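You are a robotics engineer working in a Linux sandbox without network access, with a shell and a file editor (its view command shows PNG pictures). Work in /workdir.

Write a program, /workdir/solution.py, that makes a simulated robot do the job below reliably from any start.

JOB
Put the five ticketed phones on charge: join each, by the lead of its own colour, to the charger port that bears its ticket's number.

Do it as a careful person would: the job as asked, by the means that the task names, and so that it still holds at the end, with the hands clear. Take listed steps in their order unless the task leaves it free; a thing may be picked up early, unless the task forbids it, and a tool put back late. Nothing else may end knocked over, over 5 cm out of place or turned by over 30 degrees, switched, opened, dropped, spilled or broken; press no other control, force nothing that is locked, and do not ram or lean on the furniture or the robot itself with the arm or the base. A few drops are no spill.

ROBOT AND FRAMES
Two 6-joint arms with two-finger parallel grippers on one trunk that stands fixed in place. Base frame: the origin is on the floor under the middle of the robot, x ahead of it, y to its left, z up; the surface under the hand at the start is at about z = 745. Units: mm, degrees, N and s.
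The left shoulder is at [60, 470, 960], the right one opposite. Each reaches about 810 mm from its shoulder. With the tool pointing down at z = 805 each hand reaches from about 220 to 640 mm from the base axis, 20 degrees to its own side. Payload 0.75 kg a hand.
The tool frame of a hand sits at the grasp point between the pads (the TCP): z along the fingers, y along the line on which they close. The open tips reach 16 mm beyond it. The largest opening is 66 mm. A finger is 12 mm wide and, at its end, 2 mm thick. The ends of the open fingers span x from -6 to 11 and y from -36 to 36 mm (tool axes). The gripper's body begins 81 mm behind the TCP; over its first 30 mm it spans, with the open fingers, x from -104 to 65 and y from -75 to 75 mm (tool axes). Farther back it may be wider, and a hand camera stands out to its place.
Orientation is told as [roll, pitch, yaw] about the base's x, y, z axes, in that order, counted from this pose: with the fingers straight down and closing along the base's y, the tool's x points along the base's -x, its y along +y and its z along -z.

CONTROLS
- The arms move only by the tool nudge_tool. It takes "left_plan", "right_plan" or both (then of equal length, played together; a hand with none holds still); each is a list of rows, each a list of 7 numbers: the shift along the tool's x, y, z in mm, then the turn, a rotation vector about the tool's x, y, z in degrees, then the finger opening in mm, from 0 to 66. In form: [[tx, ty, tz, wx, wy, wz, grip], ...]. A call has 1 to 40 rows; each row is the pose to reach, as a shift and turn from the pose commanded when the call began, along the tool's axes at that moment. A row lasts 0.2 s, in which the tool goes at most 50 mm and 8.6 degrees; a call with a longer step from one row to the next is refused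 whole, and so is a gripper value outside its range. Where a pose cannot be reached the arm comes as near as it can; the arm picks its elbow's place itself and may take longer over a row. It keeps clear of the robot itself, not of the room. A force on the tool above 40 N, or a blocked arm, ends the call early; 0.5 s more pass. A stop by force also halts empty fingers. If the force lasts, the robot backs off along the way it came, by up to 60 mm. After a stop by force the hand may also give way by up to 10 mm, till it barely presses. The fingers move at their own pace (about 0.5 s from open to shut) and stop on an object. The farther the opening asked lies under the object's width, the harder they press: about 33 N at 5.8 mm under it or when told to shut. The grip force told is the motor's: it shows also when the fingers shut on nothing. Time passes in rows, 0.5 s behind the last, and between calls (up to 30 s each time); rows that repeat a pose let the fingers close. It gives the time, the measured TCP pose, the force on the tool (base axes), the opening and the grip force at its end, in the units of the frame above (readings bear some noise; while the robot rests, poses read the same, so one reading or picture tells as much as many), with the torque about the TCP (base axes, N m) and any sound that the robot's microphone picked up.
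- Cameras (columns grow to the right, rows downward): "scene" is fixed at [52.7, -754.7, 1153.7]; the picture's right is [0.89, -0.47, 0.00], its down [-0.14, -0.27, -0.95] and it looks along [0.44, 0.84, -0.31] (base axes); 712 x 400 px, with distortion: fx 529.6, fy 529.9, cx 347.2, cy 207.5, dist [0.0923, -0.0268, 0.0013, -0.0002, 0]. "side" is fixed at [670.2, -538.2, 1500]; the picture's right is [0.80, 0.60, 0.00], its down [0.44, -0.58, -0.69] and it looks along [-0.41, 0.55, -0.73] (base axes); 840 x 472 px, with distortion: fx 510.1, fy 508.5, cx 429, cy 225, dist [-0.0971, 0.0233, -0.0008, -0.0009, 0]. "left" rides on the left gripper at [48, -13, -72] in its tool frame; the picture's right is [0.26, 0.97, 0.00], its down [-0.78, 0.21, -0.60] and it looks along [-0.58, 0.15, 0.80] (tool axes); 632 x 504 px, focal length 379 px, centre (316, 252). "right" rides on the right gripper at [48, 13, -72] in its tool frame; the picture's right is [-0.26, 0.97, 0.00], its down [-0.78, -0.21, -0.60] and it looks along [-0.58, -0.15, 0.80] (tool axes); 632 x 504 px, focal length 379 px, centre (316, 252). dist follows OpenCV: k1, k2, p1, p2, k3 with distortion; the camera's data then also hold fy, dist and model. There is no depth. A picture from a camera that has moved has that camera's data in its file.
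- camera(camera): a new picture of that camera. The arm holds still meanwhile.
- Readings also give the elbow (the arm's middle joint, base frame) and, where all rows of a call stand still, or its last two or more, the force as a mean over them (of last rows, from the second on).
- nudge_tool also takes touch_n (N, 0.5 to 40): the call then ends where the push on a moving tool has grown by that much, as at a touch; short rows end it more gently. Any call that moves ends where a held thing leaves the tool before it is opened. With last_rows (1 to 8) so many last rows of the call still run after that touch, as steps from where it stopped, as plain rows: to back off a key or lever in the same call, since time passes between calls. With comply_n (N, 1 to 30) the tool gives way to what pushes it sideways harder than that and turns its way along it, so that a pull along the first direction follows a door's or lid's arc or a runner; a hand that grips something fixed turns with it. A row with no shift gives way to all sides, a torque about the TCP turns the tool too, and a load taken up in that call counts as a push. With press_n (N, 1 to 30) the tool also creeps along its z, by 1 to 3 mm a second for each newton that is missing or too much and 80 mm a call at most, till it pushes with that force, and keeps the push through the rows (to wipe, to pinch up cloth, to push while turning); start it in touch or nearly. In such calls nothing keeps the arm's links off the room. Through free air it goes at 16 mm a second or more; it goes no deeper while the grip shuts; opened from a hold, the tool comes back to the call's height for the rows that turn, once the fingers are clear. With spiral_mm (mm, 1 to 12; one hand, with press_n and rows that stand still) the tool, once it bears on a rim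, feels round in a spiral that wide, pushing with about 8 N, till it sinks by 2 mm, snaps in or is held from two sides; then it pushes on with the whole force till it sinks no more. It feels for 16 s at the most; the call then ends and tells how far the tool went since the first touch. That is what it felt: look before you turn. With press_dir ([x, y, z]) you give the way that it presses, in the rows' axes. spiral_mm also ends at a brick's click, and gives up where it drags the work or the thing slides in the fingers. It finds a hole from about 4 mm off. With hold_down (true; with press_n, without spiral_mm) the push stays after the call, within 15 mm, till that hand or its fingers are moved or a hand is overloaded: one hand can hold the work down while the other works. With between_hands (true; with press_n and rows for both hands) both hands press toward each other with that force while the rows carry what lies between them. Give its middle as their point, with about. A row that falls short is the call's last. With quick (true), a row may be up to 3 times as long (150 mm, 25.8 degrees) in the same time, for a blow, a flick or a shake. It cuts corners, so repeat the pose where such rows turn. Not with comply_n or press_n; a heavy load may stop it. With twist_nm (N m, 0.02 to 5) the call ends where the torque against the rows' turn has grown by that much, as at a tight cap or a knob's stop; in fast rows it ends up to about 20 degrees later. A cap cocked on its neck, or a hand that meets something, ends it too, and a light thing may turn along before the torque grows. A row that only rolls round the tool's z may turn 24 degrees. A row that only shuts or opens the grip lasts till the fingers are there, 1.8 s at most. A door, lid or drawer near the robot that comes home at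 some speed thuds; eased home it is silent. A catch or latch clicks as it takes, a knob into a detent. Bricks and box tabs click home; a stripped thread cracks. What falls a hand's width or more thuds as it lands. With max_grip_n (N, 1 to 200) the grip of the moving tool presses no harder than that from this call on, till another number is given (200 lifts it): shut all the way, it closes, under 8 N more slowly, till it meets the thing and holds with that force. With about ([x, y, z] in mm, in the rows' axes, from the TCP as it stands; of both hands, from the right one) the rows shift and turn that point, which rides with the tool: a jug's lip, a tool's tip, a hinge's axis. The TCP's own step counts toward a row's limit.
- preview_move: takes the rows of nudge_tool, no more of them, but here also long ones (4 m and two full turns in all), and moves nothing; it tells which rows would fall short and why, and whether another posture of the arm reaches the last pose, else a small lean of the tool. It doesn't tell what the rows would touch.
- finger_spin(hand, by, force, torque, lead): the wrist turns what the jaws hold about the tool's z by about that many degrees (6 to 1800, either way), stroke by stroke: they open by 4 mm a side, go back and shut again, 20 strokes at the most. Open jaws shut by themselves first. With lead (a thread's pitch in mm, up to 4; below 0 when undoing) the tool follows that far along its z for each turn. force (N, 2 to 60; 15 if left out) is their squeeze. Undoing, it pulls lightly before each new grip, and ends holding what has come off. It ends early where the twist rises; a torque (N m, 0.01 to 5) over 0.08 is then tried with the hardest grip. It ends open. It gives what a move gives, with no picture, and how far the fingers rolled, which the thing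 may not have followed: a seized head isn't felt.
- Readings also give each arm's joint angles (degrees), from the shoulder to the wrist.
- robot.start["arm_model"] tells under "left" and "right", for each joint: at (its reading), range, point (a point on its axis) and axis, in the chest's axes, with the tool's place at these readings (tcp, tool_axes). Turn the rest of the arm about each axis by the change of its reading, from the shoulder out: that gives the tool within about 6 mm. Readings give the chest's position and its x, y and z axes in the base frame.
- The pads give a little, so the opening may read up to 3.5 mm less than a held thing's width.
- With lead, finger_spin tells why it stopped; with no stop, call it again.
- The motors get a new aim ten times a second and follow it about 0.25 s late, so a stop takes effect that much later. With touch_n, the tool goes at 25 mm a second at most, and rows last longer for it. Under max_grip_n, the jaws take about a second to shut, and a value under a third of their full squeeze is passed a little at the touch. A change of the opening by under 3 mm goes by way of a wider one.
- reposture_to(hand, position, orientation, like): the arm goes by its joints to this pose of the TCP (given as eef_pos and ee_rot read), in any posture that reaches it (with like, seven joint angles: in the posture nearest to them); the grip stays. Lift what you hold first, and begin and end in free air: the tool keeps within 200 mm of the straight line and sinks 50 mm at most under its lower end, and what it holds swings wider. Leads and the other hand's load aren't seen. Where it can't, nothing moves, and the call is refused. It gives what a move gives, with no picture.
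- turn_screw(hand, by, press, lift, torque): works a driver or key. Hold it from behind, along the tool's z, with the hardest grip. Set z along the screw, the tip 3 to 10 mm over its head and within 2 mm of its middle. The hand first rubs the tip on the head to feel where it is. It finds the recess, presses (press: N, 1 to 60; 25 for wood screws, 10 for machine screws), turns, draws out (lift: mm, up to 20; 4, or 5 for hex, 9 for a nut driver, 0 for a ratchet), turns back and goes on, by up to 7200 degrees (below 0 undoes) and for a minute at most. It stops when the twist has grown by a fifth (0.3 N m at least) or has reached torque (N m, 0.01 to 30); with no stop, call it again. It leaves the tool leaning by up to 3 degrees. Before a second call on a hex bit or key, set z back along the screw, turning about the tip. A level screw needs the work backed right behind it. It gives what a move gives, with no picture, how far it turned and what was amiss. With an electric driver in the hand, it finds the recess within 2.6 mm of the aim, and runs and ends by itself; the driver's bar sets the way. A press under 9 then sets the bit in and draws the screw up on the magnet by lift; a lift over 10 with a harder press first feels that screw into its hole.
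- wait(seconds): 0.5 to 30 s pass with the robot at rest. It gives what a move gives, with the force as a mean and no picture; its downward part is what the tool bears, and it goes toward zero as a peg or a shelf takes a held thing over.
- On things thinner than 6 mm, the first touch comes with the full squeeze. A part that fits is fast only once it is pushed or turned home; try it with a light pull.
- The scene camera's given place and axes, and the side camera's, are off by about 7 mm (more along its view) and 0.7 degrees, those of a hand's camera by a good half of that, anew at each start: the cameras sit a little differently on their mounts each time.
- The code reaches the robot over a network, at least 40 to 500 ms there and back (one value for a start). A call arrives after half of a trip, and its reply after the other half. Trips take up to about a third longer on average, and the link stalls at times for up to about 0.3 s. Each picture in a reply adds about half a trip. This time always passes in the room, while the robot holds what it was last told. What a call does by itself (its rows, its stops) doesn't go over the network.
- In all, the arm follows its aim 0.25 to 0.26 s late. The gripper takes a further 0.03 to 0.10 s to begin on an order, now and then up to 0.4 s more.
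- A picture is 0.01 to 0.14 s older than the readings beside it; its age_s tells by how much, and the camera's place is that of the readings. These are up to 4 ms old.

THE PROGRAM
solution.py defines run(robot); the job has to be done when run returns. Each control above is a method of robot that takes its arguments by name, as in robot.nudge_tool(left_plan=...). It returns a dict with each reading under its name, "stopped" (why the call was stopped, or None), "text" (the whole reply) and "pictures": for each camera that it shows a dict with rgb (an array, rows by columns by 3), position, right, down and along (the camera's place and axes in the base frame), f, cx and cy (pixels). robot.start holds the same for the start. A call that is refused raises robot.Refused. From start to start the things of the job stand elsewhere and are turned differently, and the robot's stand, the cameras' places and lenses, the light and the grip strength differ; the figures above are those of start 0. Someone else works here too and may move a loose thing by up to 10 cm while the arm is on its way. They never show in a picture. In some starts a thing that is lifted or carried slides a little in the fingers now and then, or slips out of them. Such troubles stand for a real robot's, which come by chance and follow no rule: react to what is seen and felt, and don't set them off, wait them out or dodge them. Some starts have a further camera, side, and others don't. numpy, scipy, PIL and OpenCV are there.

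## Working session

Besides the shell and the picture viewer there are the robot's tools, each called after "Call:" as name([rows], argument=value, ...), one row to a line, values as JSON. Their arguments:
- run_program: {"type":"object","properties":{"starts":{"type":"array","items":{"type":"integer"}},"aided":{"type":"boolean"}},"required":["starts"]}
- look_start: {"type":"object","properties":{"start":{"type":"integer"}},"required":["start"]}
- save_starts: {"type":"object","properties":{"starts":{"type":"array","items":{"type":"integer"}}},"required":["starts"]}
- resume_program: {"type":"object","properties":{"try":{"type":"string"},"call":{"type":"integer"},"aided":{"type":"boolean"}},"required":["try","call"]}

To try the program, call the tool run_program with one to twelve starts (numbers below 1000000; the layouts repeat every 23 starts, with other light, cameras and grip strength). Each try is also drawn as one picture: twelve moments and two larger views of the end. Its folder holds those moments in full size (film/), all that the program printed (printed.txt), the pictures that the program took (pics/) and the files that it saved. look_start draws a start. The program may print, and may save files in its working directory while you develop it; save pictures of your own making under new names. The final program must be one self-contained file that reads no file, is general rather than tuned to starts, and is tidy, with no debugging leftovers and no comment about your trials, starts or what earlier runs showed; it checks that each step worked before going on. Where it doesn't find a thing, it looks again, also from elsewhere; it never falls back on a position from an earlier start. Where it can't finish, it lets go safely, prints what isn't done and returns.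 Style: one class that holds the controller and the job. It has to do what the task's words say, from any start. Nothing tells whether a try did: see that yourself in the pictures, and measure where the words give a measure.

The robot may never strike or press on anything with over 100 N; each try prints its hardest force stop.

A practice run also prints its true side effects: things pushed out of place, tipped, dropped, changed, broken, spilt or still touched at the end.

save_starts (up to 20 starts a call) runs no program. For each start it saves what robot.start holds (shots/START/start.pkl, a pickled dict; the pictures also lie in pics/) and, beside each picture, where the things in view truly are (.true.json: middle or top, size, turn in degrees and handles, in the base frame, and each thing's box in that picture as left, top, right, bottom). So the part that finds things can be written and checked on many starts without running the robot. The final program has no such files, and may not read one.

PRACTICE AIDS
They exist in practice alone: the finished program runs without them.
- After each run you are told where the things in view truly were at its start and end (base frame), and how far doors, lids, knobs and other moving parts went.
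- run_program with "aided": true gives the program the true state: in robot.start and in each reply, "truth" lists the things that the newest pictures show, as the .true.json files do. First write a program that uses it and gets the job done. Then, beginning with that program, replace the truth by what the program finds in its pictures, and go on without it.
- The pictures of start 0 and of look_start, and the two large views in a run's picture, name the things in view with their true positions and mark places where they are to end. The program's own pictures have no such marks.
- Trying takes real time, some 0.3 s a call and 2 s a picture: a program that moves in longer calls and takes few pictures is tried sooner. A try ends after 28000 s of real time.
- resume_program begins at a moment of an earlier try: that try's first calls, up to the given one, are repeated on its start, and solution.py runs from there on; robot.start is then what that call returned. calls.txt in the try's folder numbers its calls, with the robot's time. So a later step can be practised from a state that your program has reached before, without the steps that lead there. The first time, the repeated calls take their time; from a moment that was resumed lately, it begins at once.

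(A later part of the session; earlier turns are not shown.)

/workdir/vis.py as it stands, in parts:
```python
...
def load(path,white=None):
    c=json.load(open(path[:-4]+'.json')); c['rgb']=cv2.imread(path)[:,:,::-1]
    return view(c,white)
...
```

View /workdir/runs/038_start207/film.png

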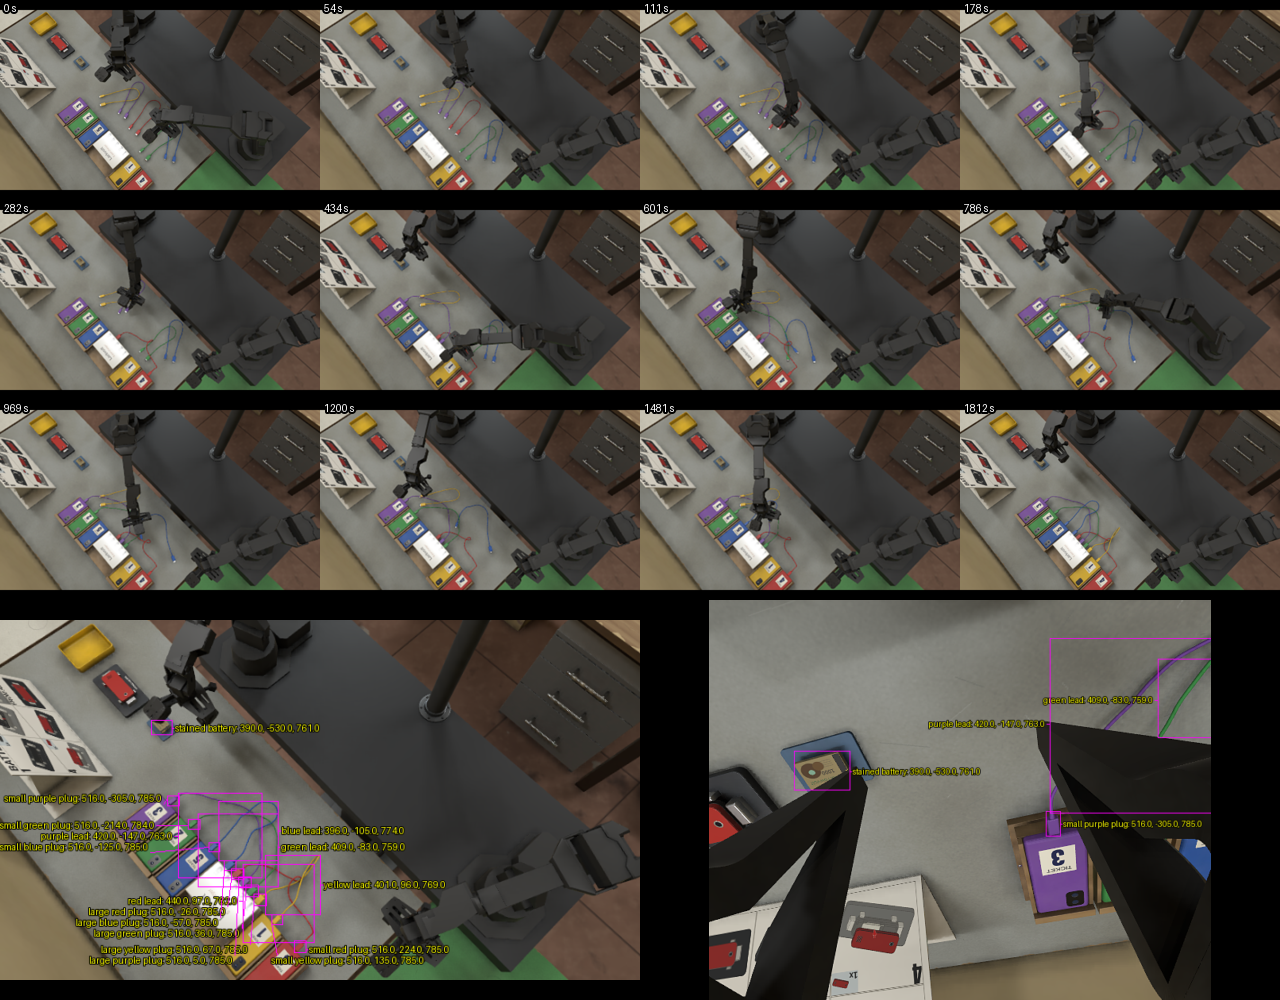

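Call:
run_program(starts=[213,214,215,216,217,218,219,220,221,222,223,226])

```text
start 213: the program ran to its end; ended at 1068 s after 647 calls; force stops 0; side effects: none; picture: runs/039_start213/film.png
truly, at the start (base frame, mm): red lead middle [352.0, 51.0, 748.0]; large red plug middle [479.0, 75.0, 749.0], turned -89.0 degrees; small red plug middle [477.0, 22.0, 749.0], turned -90.0 degrees; yellow lead middle [354.0, -228.0, 748.0]; large yellow plug middle [476.0, -267.0, 749.0], turned -121.0 degrees; small yellow plug middle [453.0, -313.0, 749.0], turned -121.0 degrees; blue lead middle [355.0, 385.0, 747.0]; large blue plug middle [477.0, 343.0, 749.0], turned -120.0 degrees; small blue plug middle [451.0, 299.0, 749.0], turned -120.0 degrees; green lead middle [277.0, 84.0, 748.0]; large green plug middle [379.0, 163.0, 749.0], turned -64.0 degrees; small green plug middle [401.0, 116.0, 749.0], turned -63.0 degrees; purple lead middle [315.0, -135.0, 748.0]; large purple plug middle [452.0, -122.0, 749.0], turned -95.0 degrees; small purple plug middle [428.0, -168.0, 749.0], turned -93.0 degrees; green phone middle [600.0, -165.0, 785.0], turned -90.0 degrees
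truly, at the end (base frame, mm): red lead middle [440.0, 153.0, 762.0]; large red plug middle [516.0, 25.0, 784.0], turned -95.0 degrees; small red plug middle [517.0, 274.0, 785.0], turned -90.0 degrees; yellow lead middle [404.0, 140.0, 766.0]; large yellow plug middle [516.0, 117.0, 785.0], turned 90.0 degrees; small yellow plug middle [517.0, 184.0, 785.0], turned 90.0 degrees; blue lead middle [394.0, -32.0, 768.0]; large blue plug middle [516.0, -7.0, 785.0], turned -89.0 degrees; small blue plug middle [517.0, -76.0, 785.0], turned 90.0 degrees; green lead middle [406.0, -40.0, 763.0]; large green plug middle [516.0, 85.0, 785.0], turned -89.0 degrees; small green plug middle [516.0, -165.0, 785.0], turned -90.0 degrees; purple lead middle [431.0, -100.0, 757.0]; large purple plug middle [516.0, 55.0, 785.0], turned 91.0 degrees; small purple plug middle [516.0, -255.0, 784.0], turned -90.0 degrees; stained battery middle [390.0, -480.0, 761.0], turned -90.0 degrees

start 214: the program ran to its end; ended at 1455 s after 792 calls; force stops 0; side effects: none; picture: runs/039_start214/film.png
truly, at the start (base frame, mm): red lead middle [295.0, 2.0, 747.0]; large red plug middle [413.0, 55.0, 749.0], turned -77.0 degrees; small red plug middle [424.0, 5.0, 749.0], turned -77.0 degrees; yellow lead middle [332.0, -226.0, 747.0]; large yellow plug middle [460.0, -210.0, 749.0], turned -94.0 degrees; small yellow plug middle [456.0, -262.0, 749.0], turned -94.0 degrees; blue lead middle [358.0, 253.0, 747.0]; large blue plug middle [458.0, 342.0, 749.0], turned -59.0 degrees; small blue plug middle [475.0, 293.0, 749.0], turned -62.0 degrees; green lead middle [354.0, 210.0, 749.0]; large green plug middle [483.0, 233.0, 749.0], turned -93.0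 degrees; small green plug middle [478.0, 181.0, 749.0], turned -94.0 degrees; purple lead middle [358.0, -67.0, 747.0]; large purple plug middle [480.0, -24.0, 749.0], turned -82.0 degrees; small purple plug middle [487.0, -75.0, 749.0], turned -82.0 degrees; blue phone middle [600.0, -75.0, 785.0], turned -90.0 degrees
truly, at the end (base frame, mm): red lead middle [436.0, 144.0, 764.0]; large red plug middle [516.0, 24.0, 785.0], turned -90.0 degrees; small red plug middle [517.0, 275.0, 785.0], turned -90.0 degrees; yellow lead middle [407.0, 126.0, 768.0]; large yellow plug middle [516.0, 117.0, 785.0], turned 90.0 degrees; small yellow plug middle [516.0, 186.0, 785.0], turned 90.0 degrees; blue lead middle [392.0, -43.0, 776.0]; large blue plug middle [516.0, -7.0, 785.0], turned 88.0 degrees; small blue plug middle [516.0, -74.0, 785.0], turned -90.0 degrees; green lead middle [425.0, -42.0, 759.0]; large green plug middle [516.0, 86.0, 785.0], turned -89.0 degrees; small green plug middle [516.0, -164.0, 785.0], turned 90.0 degrees; purple lead middle [424.0, -95.0, 759.0]; large purple plug middle [516.0, 55.0, 785.0], turned 92.0 degrees; small purple plug middle [516.0, -254.0, 785.0], turned -90.0 degrees; stained battery middle [390.0, -480.0, 761.0], turned -90.0 degrees
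Setback with the large plug for bay 1: it was not found

start 215: the program ran to its end; ended at 1228 s after 733 calls; force stops 0; side effects: none; picture: runs/039_start215/film.png
truly, at the start (base frame, mm): red lead middle [348.0, 31.0, 748.0]; large red plug middle [468.0, 78.0, 749.0], turned -80.0 degrees; small red plug middle [477.0, 27.0, 749.0], turned -80.0 degrees; yellow lead middle [288.0, -316.0, 747.0]; large yellow plug middle [373.0, -219.0, 749.0], turned -53.0 degrees; small yellow plug middle [405.0, -260.0, 749.0], turned -53.0 degrees; blue lead middle [345.0, 220.0, 747.0]; large blue plug middle [442.0, 305.0, 749.0], turned -60.0 degrees; small blue plug middle [468.0, 260.0, 749.0], turned -60.0 degrees; green lead middle [272.0, 59.0, 748.0]; large green plug middle [378.0, 134.0, 749.0], turned -67.0 degrees; small green plug middle [397.0, 84.0, 749.0], turned -65.0 degrees; purple lead middle [277.0, -156.0, 747.0]; large purple plug middle [378.0, -75.0, 749.0], turned -63.0 degrees; small purple plug middle [401.0, -121.0, 749.0], turned -63.0 degrees; green phone middle [600.0, -165.0, 785.0], turned -90.0 degrees
truly, at the end (base frame, mm): red lead middle [442.0, 132.0, 767.0]; large red plug middle [516.0, 24.0, 786.0], turned -89.0 degrees; small red plug middle [516.0, 274.0, 784.0], turned -89.0 degrees; yellow lead middle [406.0, 131.0, 769.0]; large yellow plug middle [516.0, 117.0, 785.0], turned 90.0 degrees; small yellow plug middle [516.0, 184.0, 785.0], turned 91.0 degrees; blue lead middle [395.0, -62.0, 778.0]; large blue plug middle [516.0, -8.0, 785.0], turned 94.0 degrees; small blue plug middle [516.0, -76.0, 785.0], turned -90.0 degrees; green lead middle [419.0, -11.0, 762.0]; large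 green plug middle [516.0, 86.0, 785.0], turned -91.0 degrees; small green plug middle [516.0, -165.0, 785.0], turned -91.0 degrees; purple lead middle [419.0, -100.0, 763.0]; large purple plug middle [516.0, 55.0, 785.0], turned -89.0 degrees; small purple plug middle [516.0, -255.0, 785.0], turned -90.0 degrees; stained battery middle [390.0, -480.0, 761.0], turned -90.0 degrees
Setback with the small plug for bay 5: the fingers did not close on it alone

start 216: the program ran to its end; ended at 1103 s after 627 calls; force stops 0; side effects: none; picture: runs/039_start216/film.png
truly, at the start (base frame, mm): red lead middle [289.0, -2.0, 747.0]; large red plug middle [387.0, 82.0, 749.0], turned -61.0 degrees; small red plug middle [412.0, 37.0, 749.0], turned -61.0 degrees; yellow lead middle [360.0, -269.0, 747.0]; large yellow plug middle [479.0, -218.0, 749.0], turned -78.0 degrees; small yellow plug middle [489.0, -269.0, 749.0], turned -78.0 degrees; blue lead middle [268.0, 272.0, 747.0]; large blue plug middle [397.0, 289.0, 749.0], turned -94.0 degrees; small blue plug middle [392.0, 237.0, 749.0], turned -94.0 degrees; green lead middle [338.0, 160.0, 747.0]; large green plug middle [465.0, 185.0, 749.0], turned -91.0 degrees; small green plug middle [464.0, 133.0, 749.0], turned -91.0 degrees; purple lead middle [349.0, -46.0, 747.0]; large purple plug middle [463.0, 23.0, 749.0], turned -94.0 degrees; small purple plug middle [460.0, -29.0, 749.0], turned -94.0 degrees; blue phone middle [600.0, -75.0, 785.0], turned -90.0 degrees
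truly, at the end (base frame, mm): red lead middle [437.0, 148.0, 769.0]; large red plug middle [516.0, 24.0, 785.0], turned -91.0 degrees; small red plug middle [517.0, 274.0, 785.0], turned -90.0 degrees; yellow lead middle [439.0, 79.0, 784.0]; large yellow plug middle [516.0, 116.0, 785.0], turned 91.0 degrees; small yellow plug middle [516.0, 184.0, 785.0], turned 91.0 degrees; blue lead middle [410.0, 1.0, 771.0]; large blue plug middle [516.0, -7.0, 785.0], turned -90.0 degrees; small blue plug middle [516.0, -75.0, 785.0], turned 90.0 degrees; green lead middle [431.0, -20.0, 766.0]; large green plug middle [516.0, 86.0, 785.0], turned -89.0 degrees; small green plug middle [516.0, -165.0, 785.0], turned 90.0 degrees; purple lead middle [427.0, -83.0, 784.0]; large purple plug middle [516.0, 55.0, 785.0], turned -89.0 degrees; small purple plug middle [516.0, -254.0, 785.0], turned -92.0 degrees; stained battery middle [390.0, -480.0, 761.0], turned -90.0 degrees

start 217: the program ran to its end; ended at 1197 s after 633 calls; force stops 0; side effects: none; picture: runs/039_start217/film.png
truly, at the start (base frame, mm): red lead middle [299.0, 95.0, 747.0]; large red plug middle [385.0, 192.0, 749.0], turned -53.0 degrees; small red plug middle [416.0, 150.0, 749.0], turned -53.0 degrees; yellow lead middle [348.0, -207.0, 747.0]; large yellow plug middle [465.0, -151.0, 749.0], turned -76.0 degrees; small yellow plug middle [477.0, -201.0, 749.0], turned -76.0 degrees; blue lead middle [335.0, 452.0, 747.0]; large blue plug middle [462.0, 424.0, 749.0], turned -114.0 degrees; small blue plug middle [440.0, 377.0, 749.0], turned -114.0 degrees; green lead middle [341.0, 333.0, 747.0]; large green plug middle [467.0, 304.0, 749.0], turned -115.0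 degrees; small green plug middle [445.0, 257.0, 749.0], turned -115.0 degrees; purple lead middle [314.0, -69.0, 747.0]; large purple plug middle [424.0, -1.0, 749.0], turned -70.0 degrees; small purple plug middle [442.0, -50.0, 749.0], turned -70.0 degrees; green phone middle [600.0, -65.0, 785.0], turned -90.0 degrees
truly, at the end (base frame, mm): red lead middle [431.0, 246.0, 777.0]; large red plug middle [516.0, 124.0, 785.0], turned -90.0 degrees; small red plug middle [516.0, 375.0, 784.0], turned -90.0 degrees; yellow lead middle [405.0, 229.0, 768.0]; large yellow plug middle [516.0, 217.0, 785.0], turned 89.0 degrees; small yellow plug middle [516.0, 284.0, 785.0], turned 91.0 degrees; blue lead middle [392.0, 53.0, 764.0]; large blue plug middle [516.0, 93.0, 785.0], turned -89.0 degrees; small blue plug middle [516.0, 24.0, 785.0], turned -90.0 degrees; green lead middle [413.0, 61.0, 758.0]; large green plug middle [516.0, 186.0, 785.0], turned -89.0 degrees; small green plug middle [517.0, -65.0, 785.0], turned 90.0 degrees; purple lead middle [419.0, -2.0, 766.0]; large purple plug middle [516.0, 155.0, 785.0], turned -89.0 degrees; small purple plug middle [517.0, -154.0, 785.0], turned -90.0 degrees; stained battery middle [390.0, -380.0, 761.0], turned -90.0 degrees

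start 218: the program ran to its end; ended at 1244 s after 670 calls; force stops 0; side effects: none; picture: runs/039_start218/film.png
truly, at the start (base frame, mm): red lead middle [308.0, 61.0, 747.0]; large red plug middle [430.0, 21.0, 749.0], turned -120.0 degrees; small red plug middle [404.0, -24.0, 749.0], turned -120.0 degrees; yellow lead middle [345.0, -309.0, 747.0]; large yellow plug middle [443.0, -224.0, 749.0], turned -61.0 degrees; small yellow plug middle [468.0, -270.0, 749.0], turned -61.0 degrees; blue lead middle [331.0, 281.0, 748.0]; large blue plug middle [457.0, 316.0, 749.0], turned -85.0 degrees; small blue plug middle [458.0, 264.0, 749.0], turned -85.0 degrees; green lead middle [284.0, 206.0, 748.0]; large green plug middle [407.0, 210.0, 749.0], turned -101.0 degrees; small green plug middle [409.0, 159.0, 749.0], turned -100.0 degrees; purple lead middle [348.0, -61.0, 747.0]; large purple plug middle [473.0, -93.0, 749.0], turned -116.0 degrees; small purple plug middle [450.0, -140.0, 749.0], turned -116.0 degrees; yellow phone middle [600.0, 185.0, 785.0], turned -90.0 degrees
truly, at the end (base frame, mm): red lead middle [447.0, 146.0, 762.0]; large red plug middle [516.0, 24.0, 785.0], turned -90.0 degrees; small red plug middle [516.0, 274.0, 784.0], turned -89.0 degrees; yellow lead middle [399.0, 151.0, 766.0]; large yellow plug middle [516.0, 117.0, 785.0], turned -90.0 degrees; small yellow plug middle [517.0, 185.0, 785.0], turned 90.0 degrees; blue lead middle [448.0, -26.0, 767.0]; large blue plug middle [516.0, -7.0, 785.0], turned 90.0 degrees; small blue plug middle [516.0, -74.0, 785.0], turned 88.0 degrees; green lead middle [448.0, -51.0, 765.0]; large green plug middle [516.0, 86.0, 785.0], turned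 91.0 degrees; small green plug middle [516.0, -164.0, 785.0], turned 89.0 degrees; purple lead middle [431.0, -90.0, 758.0]; large purple plug middle [516.0, 55.0, 785.0], turned 91.0 degrees; small purple plug middle [516.0, -254.0, 785.0], turned -93.0 degrees; stained battery middle [390.0, -480.0, 761.0], turned -90.0 degrees
Setback with the small plug for bay 3: the left hand was stopped: stopped in row 7 (left hand): the held thing left the tool; the commanded pose is now the measured one

start 219: the program ran to its end; ended at 1127 s after 685 calls; force stops 0; side effects: none; picture: runs/039_start219/film.png
truly, at the start (base frame, mm): red lead middle [347.0, -48.0, 747.0]; large red plug middle [466.0, 0.0, 749.0], turned -80.0 degrees; small red plug middle [476.0, -51.0, 749.0], turned -80.0 degrees; yellow lead middle [349.0, -353.0, 747.0]; large yellow plug middle [451.0, -272.0, 749.0], turned -63.0 degrees; small yellow plug middle [474.0, -319.0, 749.0], turned -63.0 degrees; blue lead middle [327.0, 217.0, 748.0]; large blue plug middle [428.0, 294.0, 749.0], turned -70.0 degrees; small blue plug middle [454.0, 249.0, 749.0], turned -67.0 degrees; green lead middle [318.0, 171.0, 748.0]; large green plug middle [446.0, 151.0, 749.0], turned -110.0 degrees; small green plug middle [427.0, 103.0, 749.0], turned -110.0 degrees; purple lead middle [343.0, -156.0, 747.0]; large purple plug middle [471.0, -134.0, 749.0], turned -92.0 degrees; small purple plug middle [469.0, -186.0, 749.0], turned -92.0 degrees; green phone middle [600.0, -215.0, 785.0], turned -90.0 degrees
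truly, at the end (base frame, mm): red lead middle [438.0, 79.0, 764.0]; large red plug middle [516.0, -26.0, 785.0], turned -91.0 degrees; small red plug middle [516.0, 225.0, 785.0], turned -87.0 degrees; yellow lead middle [433.0, 44.0, 768.0]; large yellow plug middle [516.0, 67.0, 785.0], turned 89.0 degrees; small yellow plug middle [516.0, 134.0, 785.0], turned 91.0 degrees; blue lead middle [441.0, -58.0, 776.0]; large blue plug middle [516.0, -57.0, 785.0], turned -91.0 degrees; small blue plug middle [516.0, -124.0, 785.0], turned 90.0 degrees; green lead middle [424.0, -67.0, 766.0]; large green plug middle [516.0, 36.0, 785.0], turned -91.0 degrees; small green plug middle [516.0, -214.0, 785.0], turned 90.0 degrees; purple lead middle [420.0, -151.0, 763.0]; large purple plug middle [516.0, 5.0, 785.0], turned -89.0 degrees; small purple plug middle [516.0, -305.0, 785.0], turned -90.0 degrees; stained battery middle [390.0, -530.0, 761.0], turned -90.0 degrees
Setback with the large plug for bay 5: the right hand was stopped: stopped in row 9 (right hand): the held thing left the tool; the commanded pose is now the measured one

start 220: the program ran to its end; ended at 1181 s after 654 calls; force stops 0; side effects: none; picture: runs/039_start220/film.png
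truly, at the start (base frame, mm): red lead middle [287.0, -28.0, 747.0]; large red plug middle [410.0, 10.0, 749.0], turned -84.0 degrees; small red plug middle [415.0, -41.0, 749.0], turned -84.0 degrees; yellow lead middle [359.0, -286.0, 747.0]; large yellow plug middle [441.0, -186.0, 749.0], turned -51.0 degrees; small yellow plug middle [474.0, -227.0, 749.0], turned -51.0 degrees; blue lead middle [271.0, 198.0, 747.0]; large blue plug middle [385.0, 260.0, 749.0], turned -73.0 degrees; small blue plug middle [399.0, 210.0, 749.0], turned -73.0 degrees; green lead middle [271.0, 107.0, 747.0]; large green plug middle [394.0, 145.0, 749.0], turned -84.0 degrees; small green plug middle [399.0, 93.0, 749.0], turned -84.0 degrees; purple lead middle [334.0, -127.0, 747.0]; large purple plug middle [456.0, -84.0, 749.0], turned -82.0 degrees; small purple plug middle [463.0, -135.0, 749.0], turned -82.0 degrees; green phone middle [600.0, -165.0, 785.0], turned -90.0 degrees
truly, at the end (base frame, mm): red lead middle [438.0, 149.0, 771.0]; large red plug middle [516.0, 24.0, 784.0], turned -91.0 degrees; small red plug middle [517.0, 274.0, 785.0], turned -90.0 degrees; yellow lead middle [404.0, 140.0, 766.0]; large yellow plug middle [516.0, 117.0, 785.0], turned 89.0 degrees; small yellow plug middle [517.0, 184.0, 785.0], turned 90.0 degrees; blue lead middle [392.0, -40.0, 769.0]; large blue plug middle [516.0, -8.0, 785.0], turned -89.0 degrees; small blue plug middle [517.0, -76.0, 785.0], turned 90.0 degrees; green lead middle [406.0, -40.0, 763.0]; large green plug middle [516.0, 86.0, 785.0], turned -89.0 degrees; small green plug middle [516.0, -165.0, 785.0], turned -91.0 degrees; purple lead middle [433.0, -93.0, 759.0]; large purple plug middle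 [516.0, 54.0, 785.0], turned 91.0 degrees; small purple plug middle [516.0, -255.0, 785.0], turned -90.0 degrees; stained battery middle [390.0, -480.0, 761.0], turned -90.0 degrees
Setback with the small plug for bay 4: the right hand was stopped: stopped in row 8 (right hand): the held thing left the tool; the commanded pose is now the measured one

start 221: the program ran to its end; ended at 1141 s after 660 calls; force stops 0; side effects: none; picture: runs/039_start221/film.png
truly, at the start (base frame, mm): red lead middle [295.0, -5.0, 747.0]; large red plug middle [424.0, 9.0, 749.0], turned -96.0 degrees; small red plug middle [418.0, -43.0, 749.0], turned -96.0 degrees; yellow lead middle [295.0, -313.0, 747.0]; large yellow plug middle [386.0, -221.0, 749.0], turned -56.0 degrees; small yellow plug middle [415.0, -264.0, 749.0], turned -56.0 degrees; blue lead middle [281.0, 351.0, 747.0]; large blue plug middle [407.0, 320.0, 749.0], turned -115.0 degrees; small blue plug middle [384.0, 273.0, 749.0], turned -115.0 degrees; green lead middle [318.0, 243.0, 747.0]; large green plug middle [444.0, 218.0, 749.0], turned -113.0 degrees; small green plug middle [424.0, 170.0, 749.0], turned -113.0 degrees; purple lead middle [326.0, -104.0, 747.0]; large purple plug middle [453.0, -129.0, 749.0], turned -113.0 degrees; small purple plug middle [433.0, -177.0, 749.0], turned -113.0 degrees; blue phone middle [600.0, -75.0, 785.0], turned -90.0 degrees
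truly, at the end (base frame, mm): red lead middle [434.0, 139.0, 763.0]; large red plug middle [516.0, 24.0, 785.0], turned -92.0 degrees; small red plug middle [516.0, 274.0, 785.0], turned -90.0 degrees; yellow lead middle [401.0, 137.0, 769.0]; large yellow plug middle [516.0, 117.0, 785.0], turned 91.0 degrees; small yellow plug middle [516.0, 184.0, 785.0], turned 91.0 degrees; blue lead middle [394.0, -39.0, 769.0]; large blue plug middle [516.0, -8.0, 785.0], turned -88.0 degrees; small blue plug middle [516.0, -75.0, 785.0], turned 90.0 degrees; green lead middle [433.0, 0.0, 768.0]; large green plug middle [516.0, 86.0, 785.0], turned -90.0 degrees; small green plug middle [517.0, -164.0, 785.0], turned 90.0 degrees; purple lead middle [418.0, -103.0, 770.0]; large purple plug middle [516.0, 55.0, 785.0], turned -90.0 degrees; small purple plug middle [516.0, -255.0, 785.0], turned -91.0 degrees; stained battery middle [390.0, -480.0, 761.0], turned -90.0 degrees

start 222: the program ran to its end; ended at 1359 s after 788 calls; force stops 0; side effects: none; picture: runs/039_start222/film.png
truly, at the start (base frame, mm): red lead middle [311.0, 44.0, 747.0]; large red plug middle [410.0, 127.0, 749.0], turned -61.0 degrees; small red plug middle [433.0, 81.0, 749.0], turned -65.0 degrees; yellow lead middle [336.0, -78.0, 749.0]; large yellow plug middle [462.0, -110.0, 749.0], turned -121.0 degrees; small yellow plug middle [437.0, -157.0, 749.0], turned -111.0 degrees; blue lead middle [312.0, 369.0, 747.0]; large blue plug middle [439.0, 397.0, 749.0], turned -89.0 degrees; small blue plug middle [439.0, 345.0, 749.0], turned -89.0 degrees; green lead middle [296.0, 257.0, 747.0]; large green plug middle [425.0, 265.0, 749.0], turned -98.0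 degrees; small green plug middle [417.0, 214.0, 749.0], turned -98.0 degrees; purple lead middle [314.0, -65.0, 748.0]; large purple plug middle [422.0, 2.0, 749.0], turned -71.0 degrees; small purple plug middle [443.0, -44.0, 749.0], turned -75.0 degrees; green phone middle [600.0, -65.0, 785.0], turned -90.0 degrees
truly, at the end (base frame, mm): red lead middle [448.0, 235.0, 765.0]; large red plug middle [516.0, 124.0, 784.0], turned -90.0 degrees; small red plug middle [517.0, 374.0, 785.0], turned -90.0 degrees; yellow lead middle [463.0, 167.0, 772.0]; large yellow plug middle [516.0, 217.0, 785.0], turned -91.0 degrees; small yellow plug middle [517.0, 284.0, 785.0], turned -90.0 degrees; blue lead middle [392.0, 49.0, 764.0]; large blue plug middle [516.0, 92.0, 785.0], turned -89.0 degrees; small blue plug middle [516.0, 24.0, 785.0], turned -90.0 degrees; green lead middle [447.0, 79.0, 761.0]; large green plug middle [516.0, 186.0, 784.0], turned -90.0 degrees; small green plug middle [516.0, -64.0, 785.0], turned 88.0 degrees; purple lead middle [461.0, 27.0, 771.0]; large purple plug middle [516.0, 154.0, 785.0], turned 92.0 degrees; small purple plug middle [516.0, -154.0, 785.0], turned 89.0 degrees; stained battery middle [390.0, -380.0, 761.0], turned -90.0 degrees

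start 223: the program ran to its end; ended at 1174 s after 742 calls; force stops 0; side effects: none; picture: runs/039_start223/film.png
truly, at the start (base frame, mm): red lead middle [307.0, 35.0, 747.0]; large red plug middle [436.0, 34.0, 749.0], turned -102.0 degrees; small red plug middle [425.0, -17.0, 749.0], turned -102.0 degrees; yellow lead middle [324.0, -169.0, 748.0]; large yellow plug middle [444.0, -212.0, 749.0], turned -118.0 degrees; small yellow plug middle [420.0, -258.0, 749.0], turned -121.0 degrees; blue lead middle [348.0, 356.0, 747.0]; large blue plug middle [477.0, 366.0, 749.0], turned -98.0 degrees; small blue plug middle [470.0, 314.0, 749.0], turned -98.0 degrees; green lead middle [349.0, 156.0, 747.0]; large green plug middle [457.0, 227.0, 749.0], turned -68.0 degrees; small green plug middle [476.0, 179.0, 749.0], turned -68.0 degrees; purple lead middle [295.0, -83.0, 748.0]; large purple plug middle [431.0, -75.0, 749.0], turned -97.0 degrees; small purple plug middle [408.0, -127.0, 749.0], turned -93.0 degrees; blue phone middle [600.0, -75.0, 785.0], turned -90.0 degrees
truly, at the end (base frame, mm): red lead middle [440.0, 138.0, 766.0]; large red plug middle [516.0, 24.0, 784.0], turned -90.0 degrees; small red plug middle [517.0, 274.0, 785.0], turned -90.0 degrees; yellow lead middle [465.0, 73.0, 775.0]; large yellow plug middle [516.0, 117.0, 785.0], turned 91.0 degrees; small yellow plug middle [516.0, 184.0, 785.0], turned 92.0 degrees; blue lead middle [406.0, -68.0, 762.0]; large blue plug middle [516.0, -7.0, 785.0], turned 89.0 degrees; small blue plug middle [516.0, -74.0, 785.0], turned 90.0 degrees; green lead middle [426.0, -10.0, 763.0]; large green plug middle [516.0, 86.0, 784.0], turned -91.0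 degrees; small green plug middle [516.0, -164.0, 785.0], turned 89.0 degrees; purple lead middle [471.0, -66.0, 780.0]; large purple plug middle [516.0, 55.0, 785.0], turned 91.0 degrees; small purple plug middle [516.0, -254.0, 785.0], turned 89.0 degrees; stained battery middle [390.0, -480.0, 761.0], turned -90.0 degrees

start 226: the program ran to its end; ended at 1009 s after 676 calls; force stops 0; side effects: none; picture: runs/039_start226/film.png
truly, at the start (base frame, mm): red lead middle [332.0, 43.0, 749.0]; large red plug middle [459.0, 65.0, 749.0], turned -89.0 degrees; small red plug middle [458.0, 18.0, 749.0], turned -93.0 degrees; yellow lead middle [285.0, -248.0, 747.0]; large yellow plug middle [394.0, -179.0, 749.0], turned -69.0 degrees; small yellow plug middle [413.0, -227.0, 749.0], turned -69.0 degrees; blue lead middle [322.0, 264.0, 747.0]; large blue plug middle [426.0, 340.0, 749.0], turned -66.0 degrees; small blue plug middle [448.0, 293.0, 749.0], turned -66.0 degrees; green lead middle [337.0, 126.0, 748.0]; large green plug middle [445.0, 200.0, 749.0], turned -63.0 degrees; small green plug middle [463.0, 150.0, 749.0], turned -66.0 degrees; purple lead middle [318.0, -6.0, 748.0]; large purple plug middle [440.0, -39.0, 749.0], turned -117.0 degrees; small purple plug middle [420.0, -89.0, 749.0], turned -111.0 degrees; yellow phone middle [600.0, 185.0, 785.0], turned -90.0 degrees
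truly, at the end (base frame, mm): red lead middle [449.0, 125.0, 774.0]; large red plug middle [516.0, 24.0, 785.0], turned -92.0 degrees; small red plug middle [516.0, 274.0, 785.0], turned -88.0 degrees; yellow lead middle [400.0, 142.0, 771.0]; large yellow plug middle [516.0, 117.0, 785.0], turned 89.0 degrees; small yellow plug middle [516.0, 184.0, 785.0], turned 91.0 degrees; blue lead middle [405.0, -68.0, 765.0]; large blue plug middle [516.0, -7.0, 784.0], turned 89.0 degrees; small blue plug middle [516.0, -75.0, 785.0], turned 90.0 degrees; green lead middle [456.0, 1.0, 775.0]; large green plug middle [516.0, 86.0, 785.0], turned -91.0 degrees; small green plug middle [516.0, -164.0, 785.0], turned 88.0 degrees; purple lead middle [451.0, -63.0, 778.0]; large purple plug middle [516.0, 55.0, 785.0], turned -92.0 degrees; small purple plug middle [516.0, -254.0, 785.0], turned -92.0 degrees; stained battery middle [390.0, -480.0, 761.0], turned -90.0 degrees
```

```bash
cd /workdir && md5sum solution.py tmp/final_038.py && cat runs/03[89]_*/printed.txt | sed 's/.*bay [0-9]: //; s/the [a-z]* hand was stopped.*the held thing left the tool.*/slip/' | sort | uniq -c; cat > ends.py <<'EOF'
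import glob,json,cv2,numpy as np
C={0:5,4:5,12:5,20:5,1:105,3:105,18:105,10:155,15:155}
ims=[]
for d in sorted(glob.glob('runs/039_start*')):
    s=int(d.split('start')[1]); c=C.get(s%23,55)
    fs=sorted(glob.glob(d+'/pics/*.png'),key=lambda f:int(f.split('/')[-1].split('_')[0]))[-22:]
    P=[(f,np.array(json.load(open(f[:-4]+'.json'))['position'])) for f in fs]
    hi=max(p[2] for f,p in P)
    for y,wide in ((-220,1),(0,0),(130,1)):
        f=min(P[::-1],key=lambda e:abs(e[1][1]-c-y)//15+20*((e[1][2]>hi-40)!=wide))[0]
        im=cv2.resize(cv2.imread(f)[::-1,::-1],(316,252),interpolation=cv2.INTER_AREA); cv2.putText(im,str(s),(5,18),0,0.6,(0,255,255),2); ims.append(im)
cv2.imwrite('tmp/m.png',np.vstack([np.hstack(ims[i:i+6]) for i in range(0,len(ims),6)]))
EOF
python ends.py
```

```text
7075740ec3696ed497385140df35737b  solution.py
7075740ec3696ed497385140df35737b  tmp/final_038.py
      1 it was not found
      5 slip
      1 something else came up with it
      7 the fingers did not close on it alone
```

View /workdir/tmp/m.png

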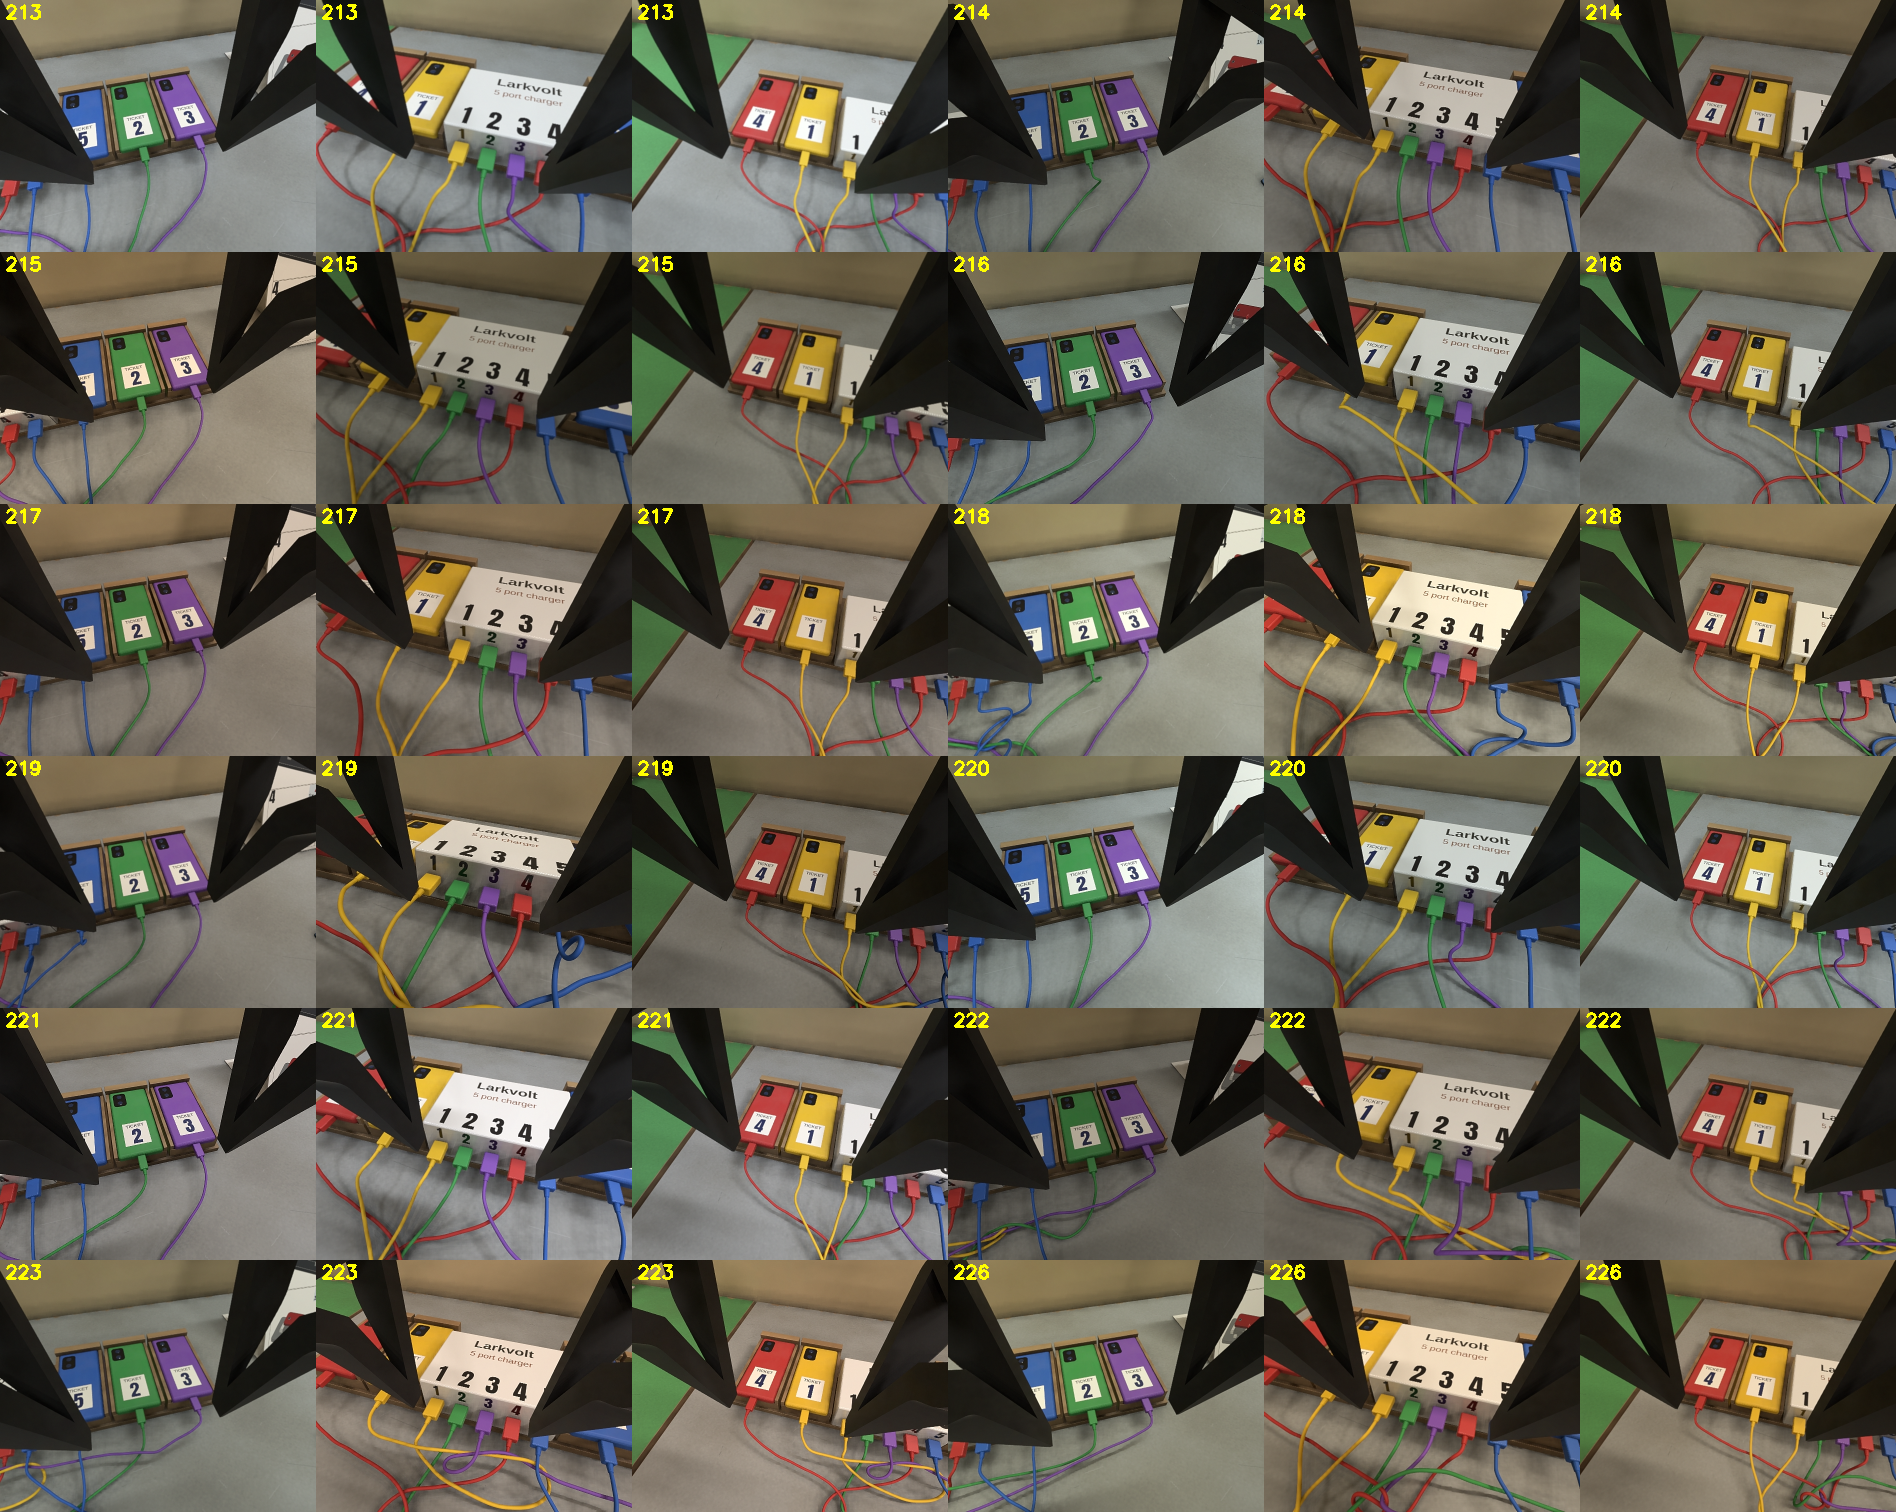

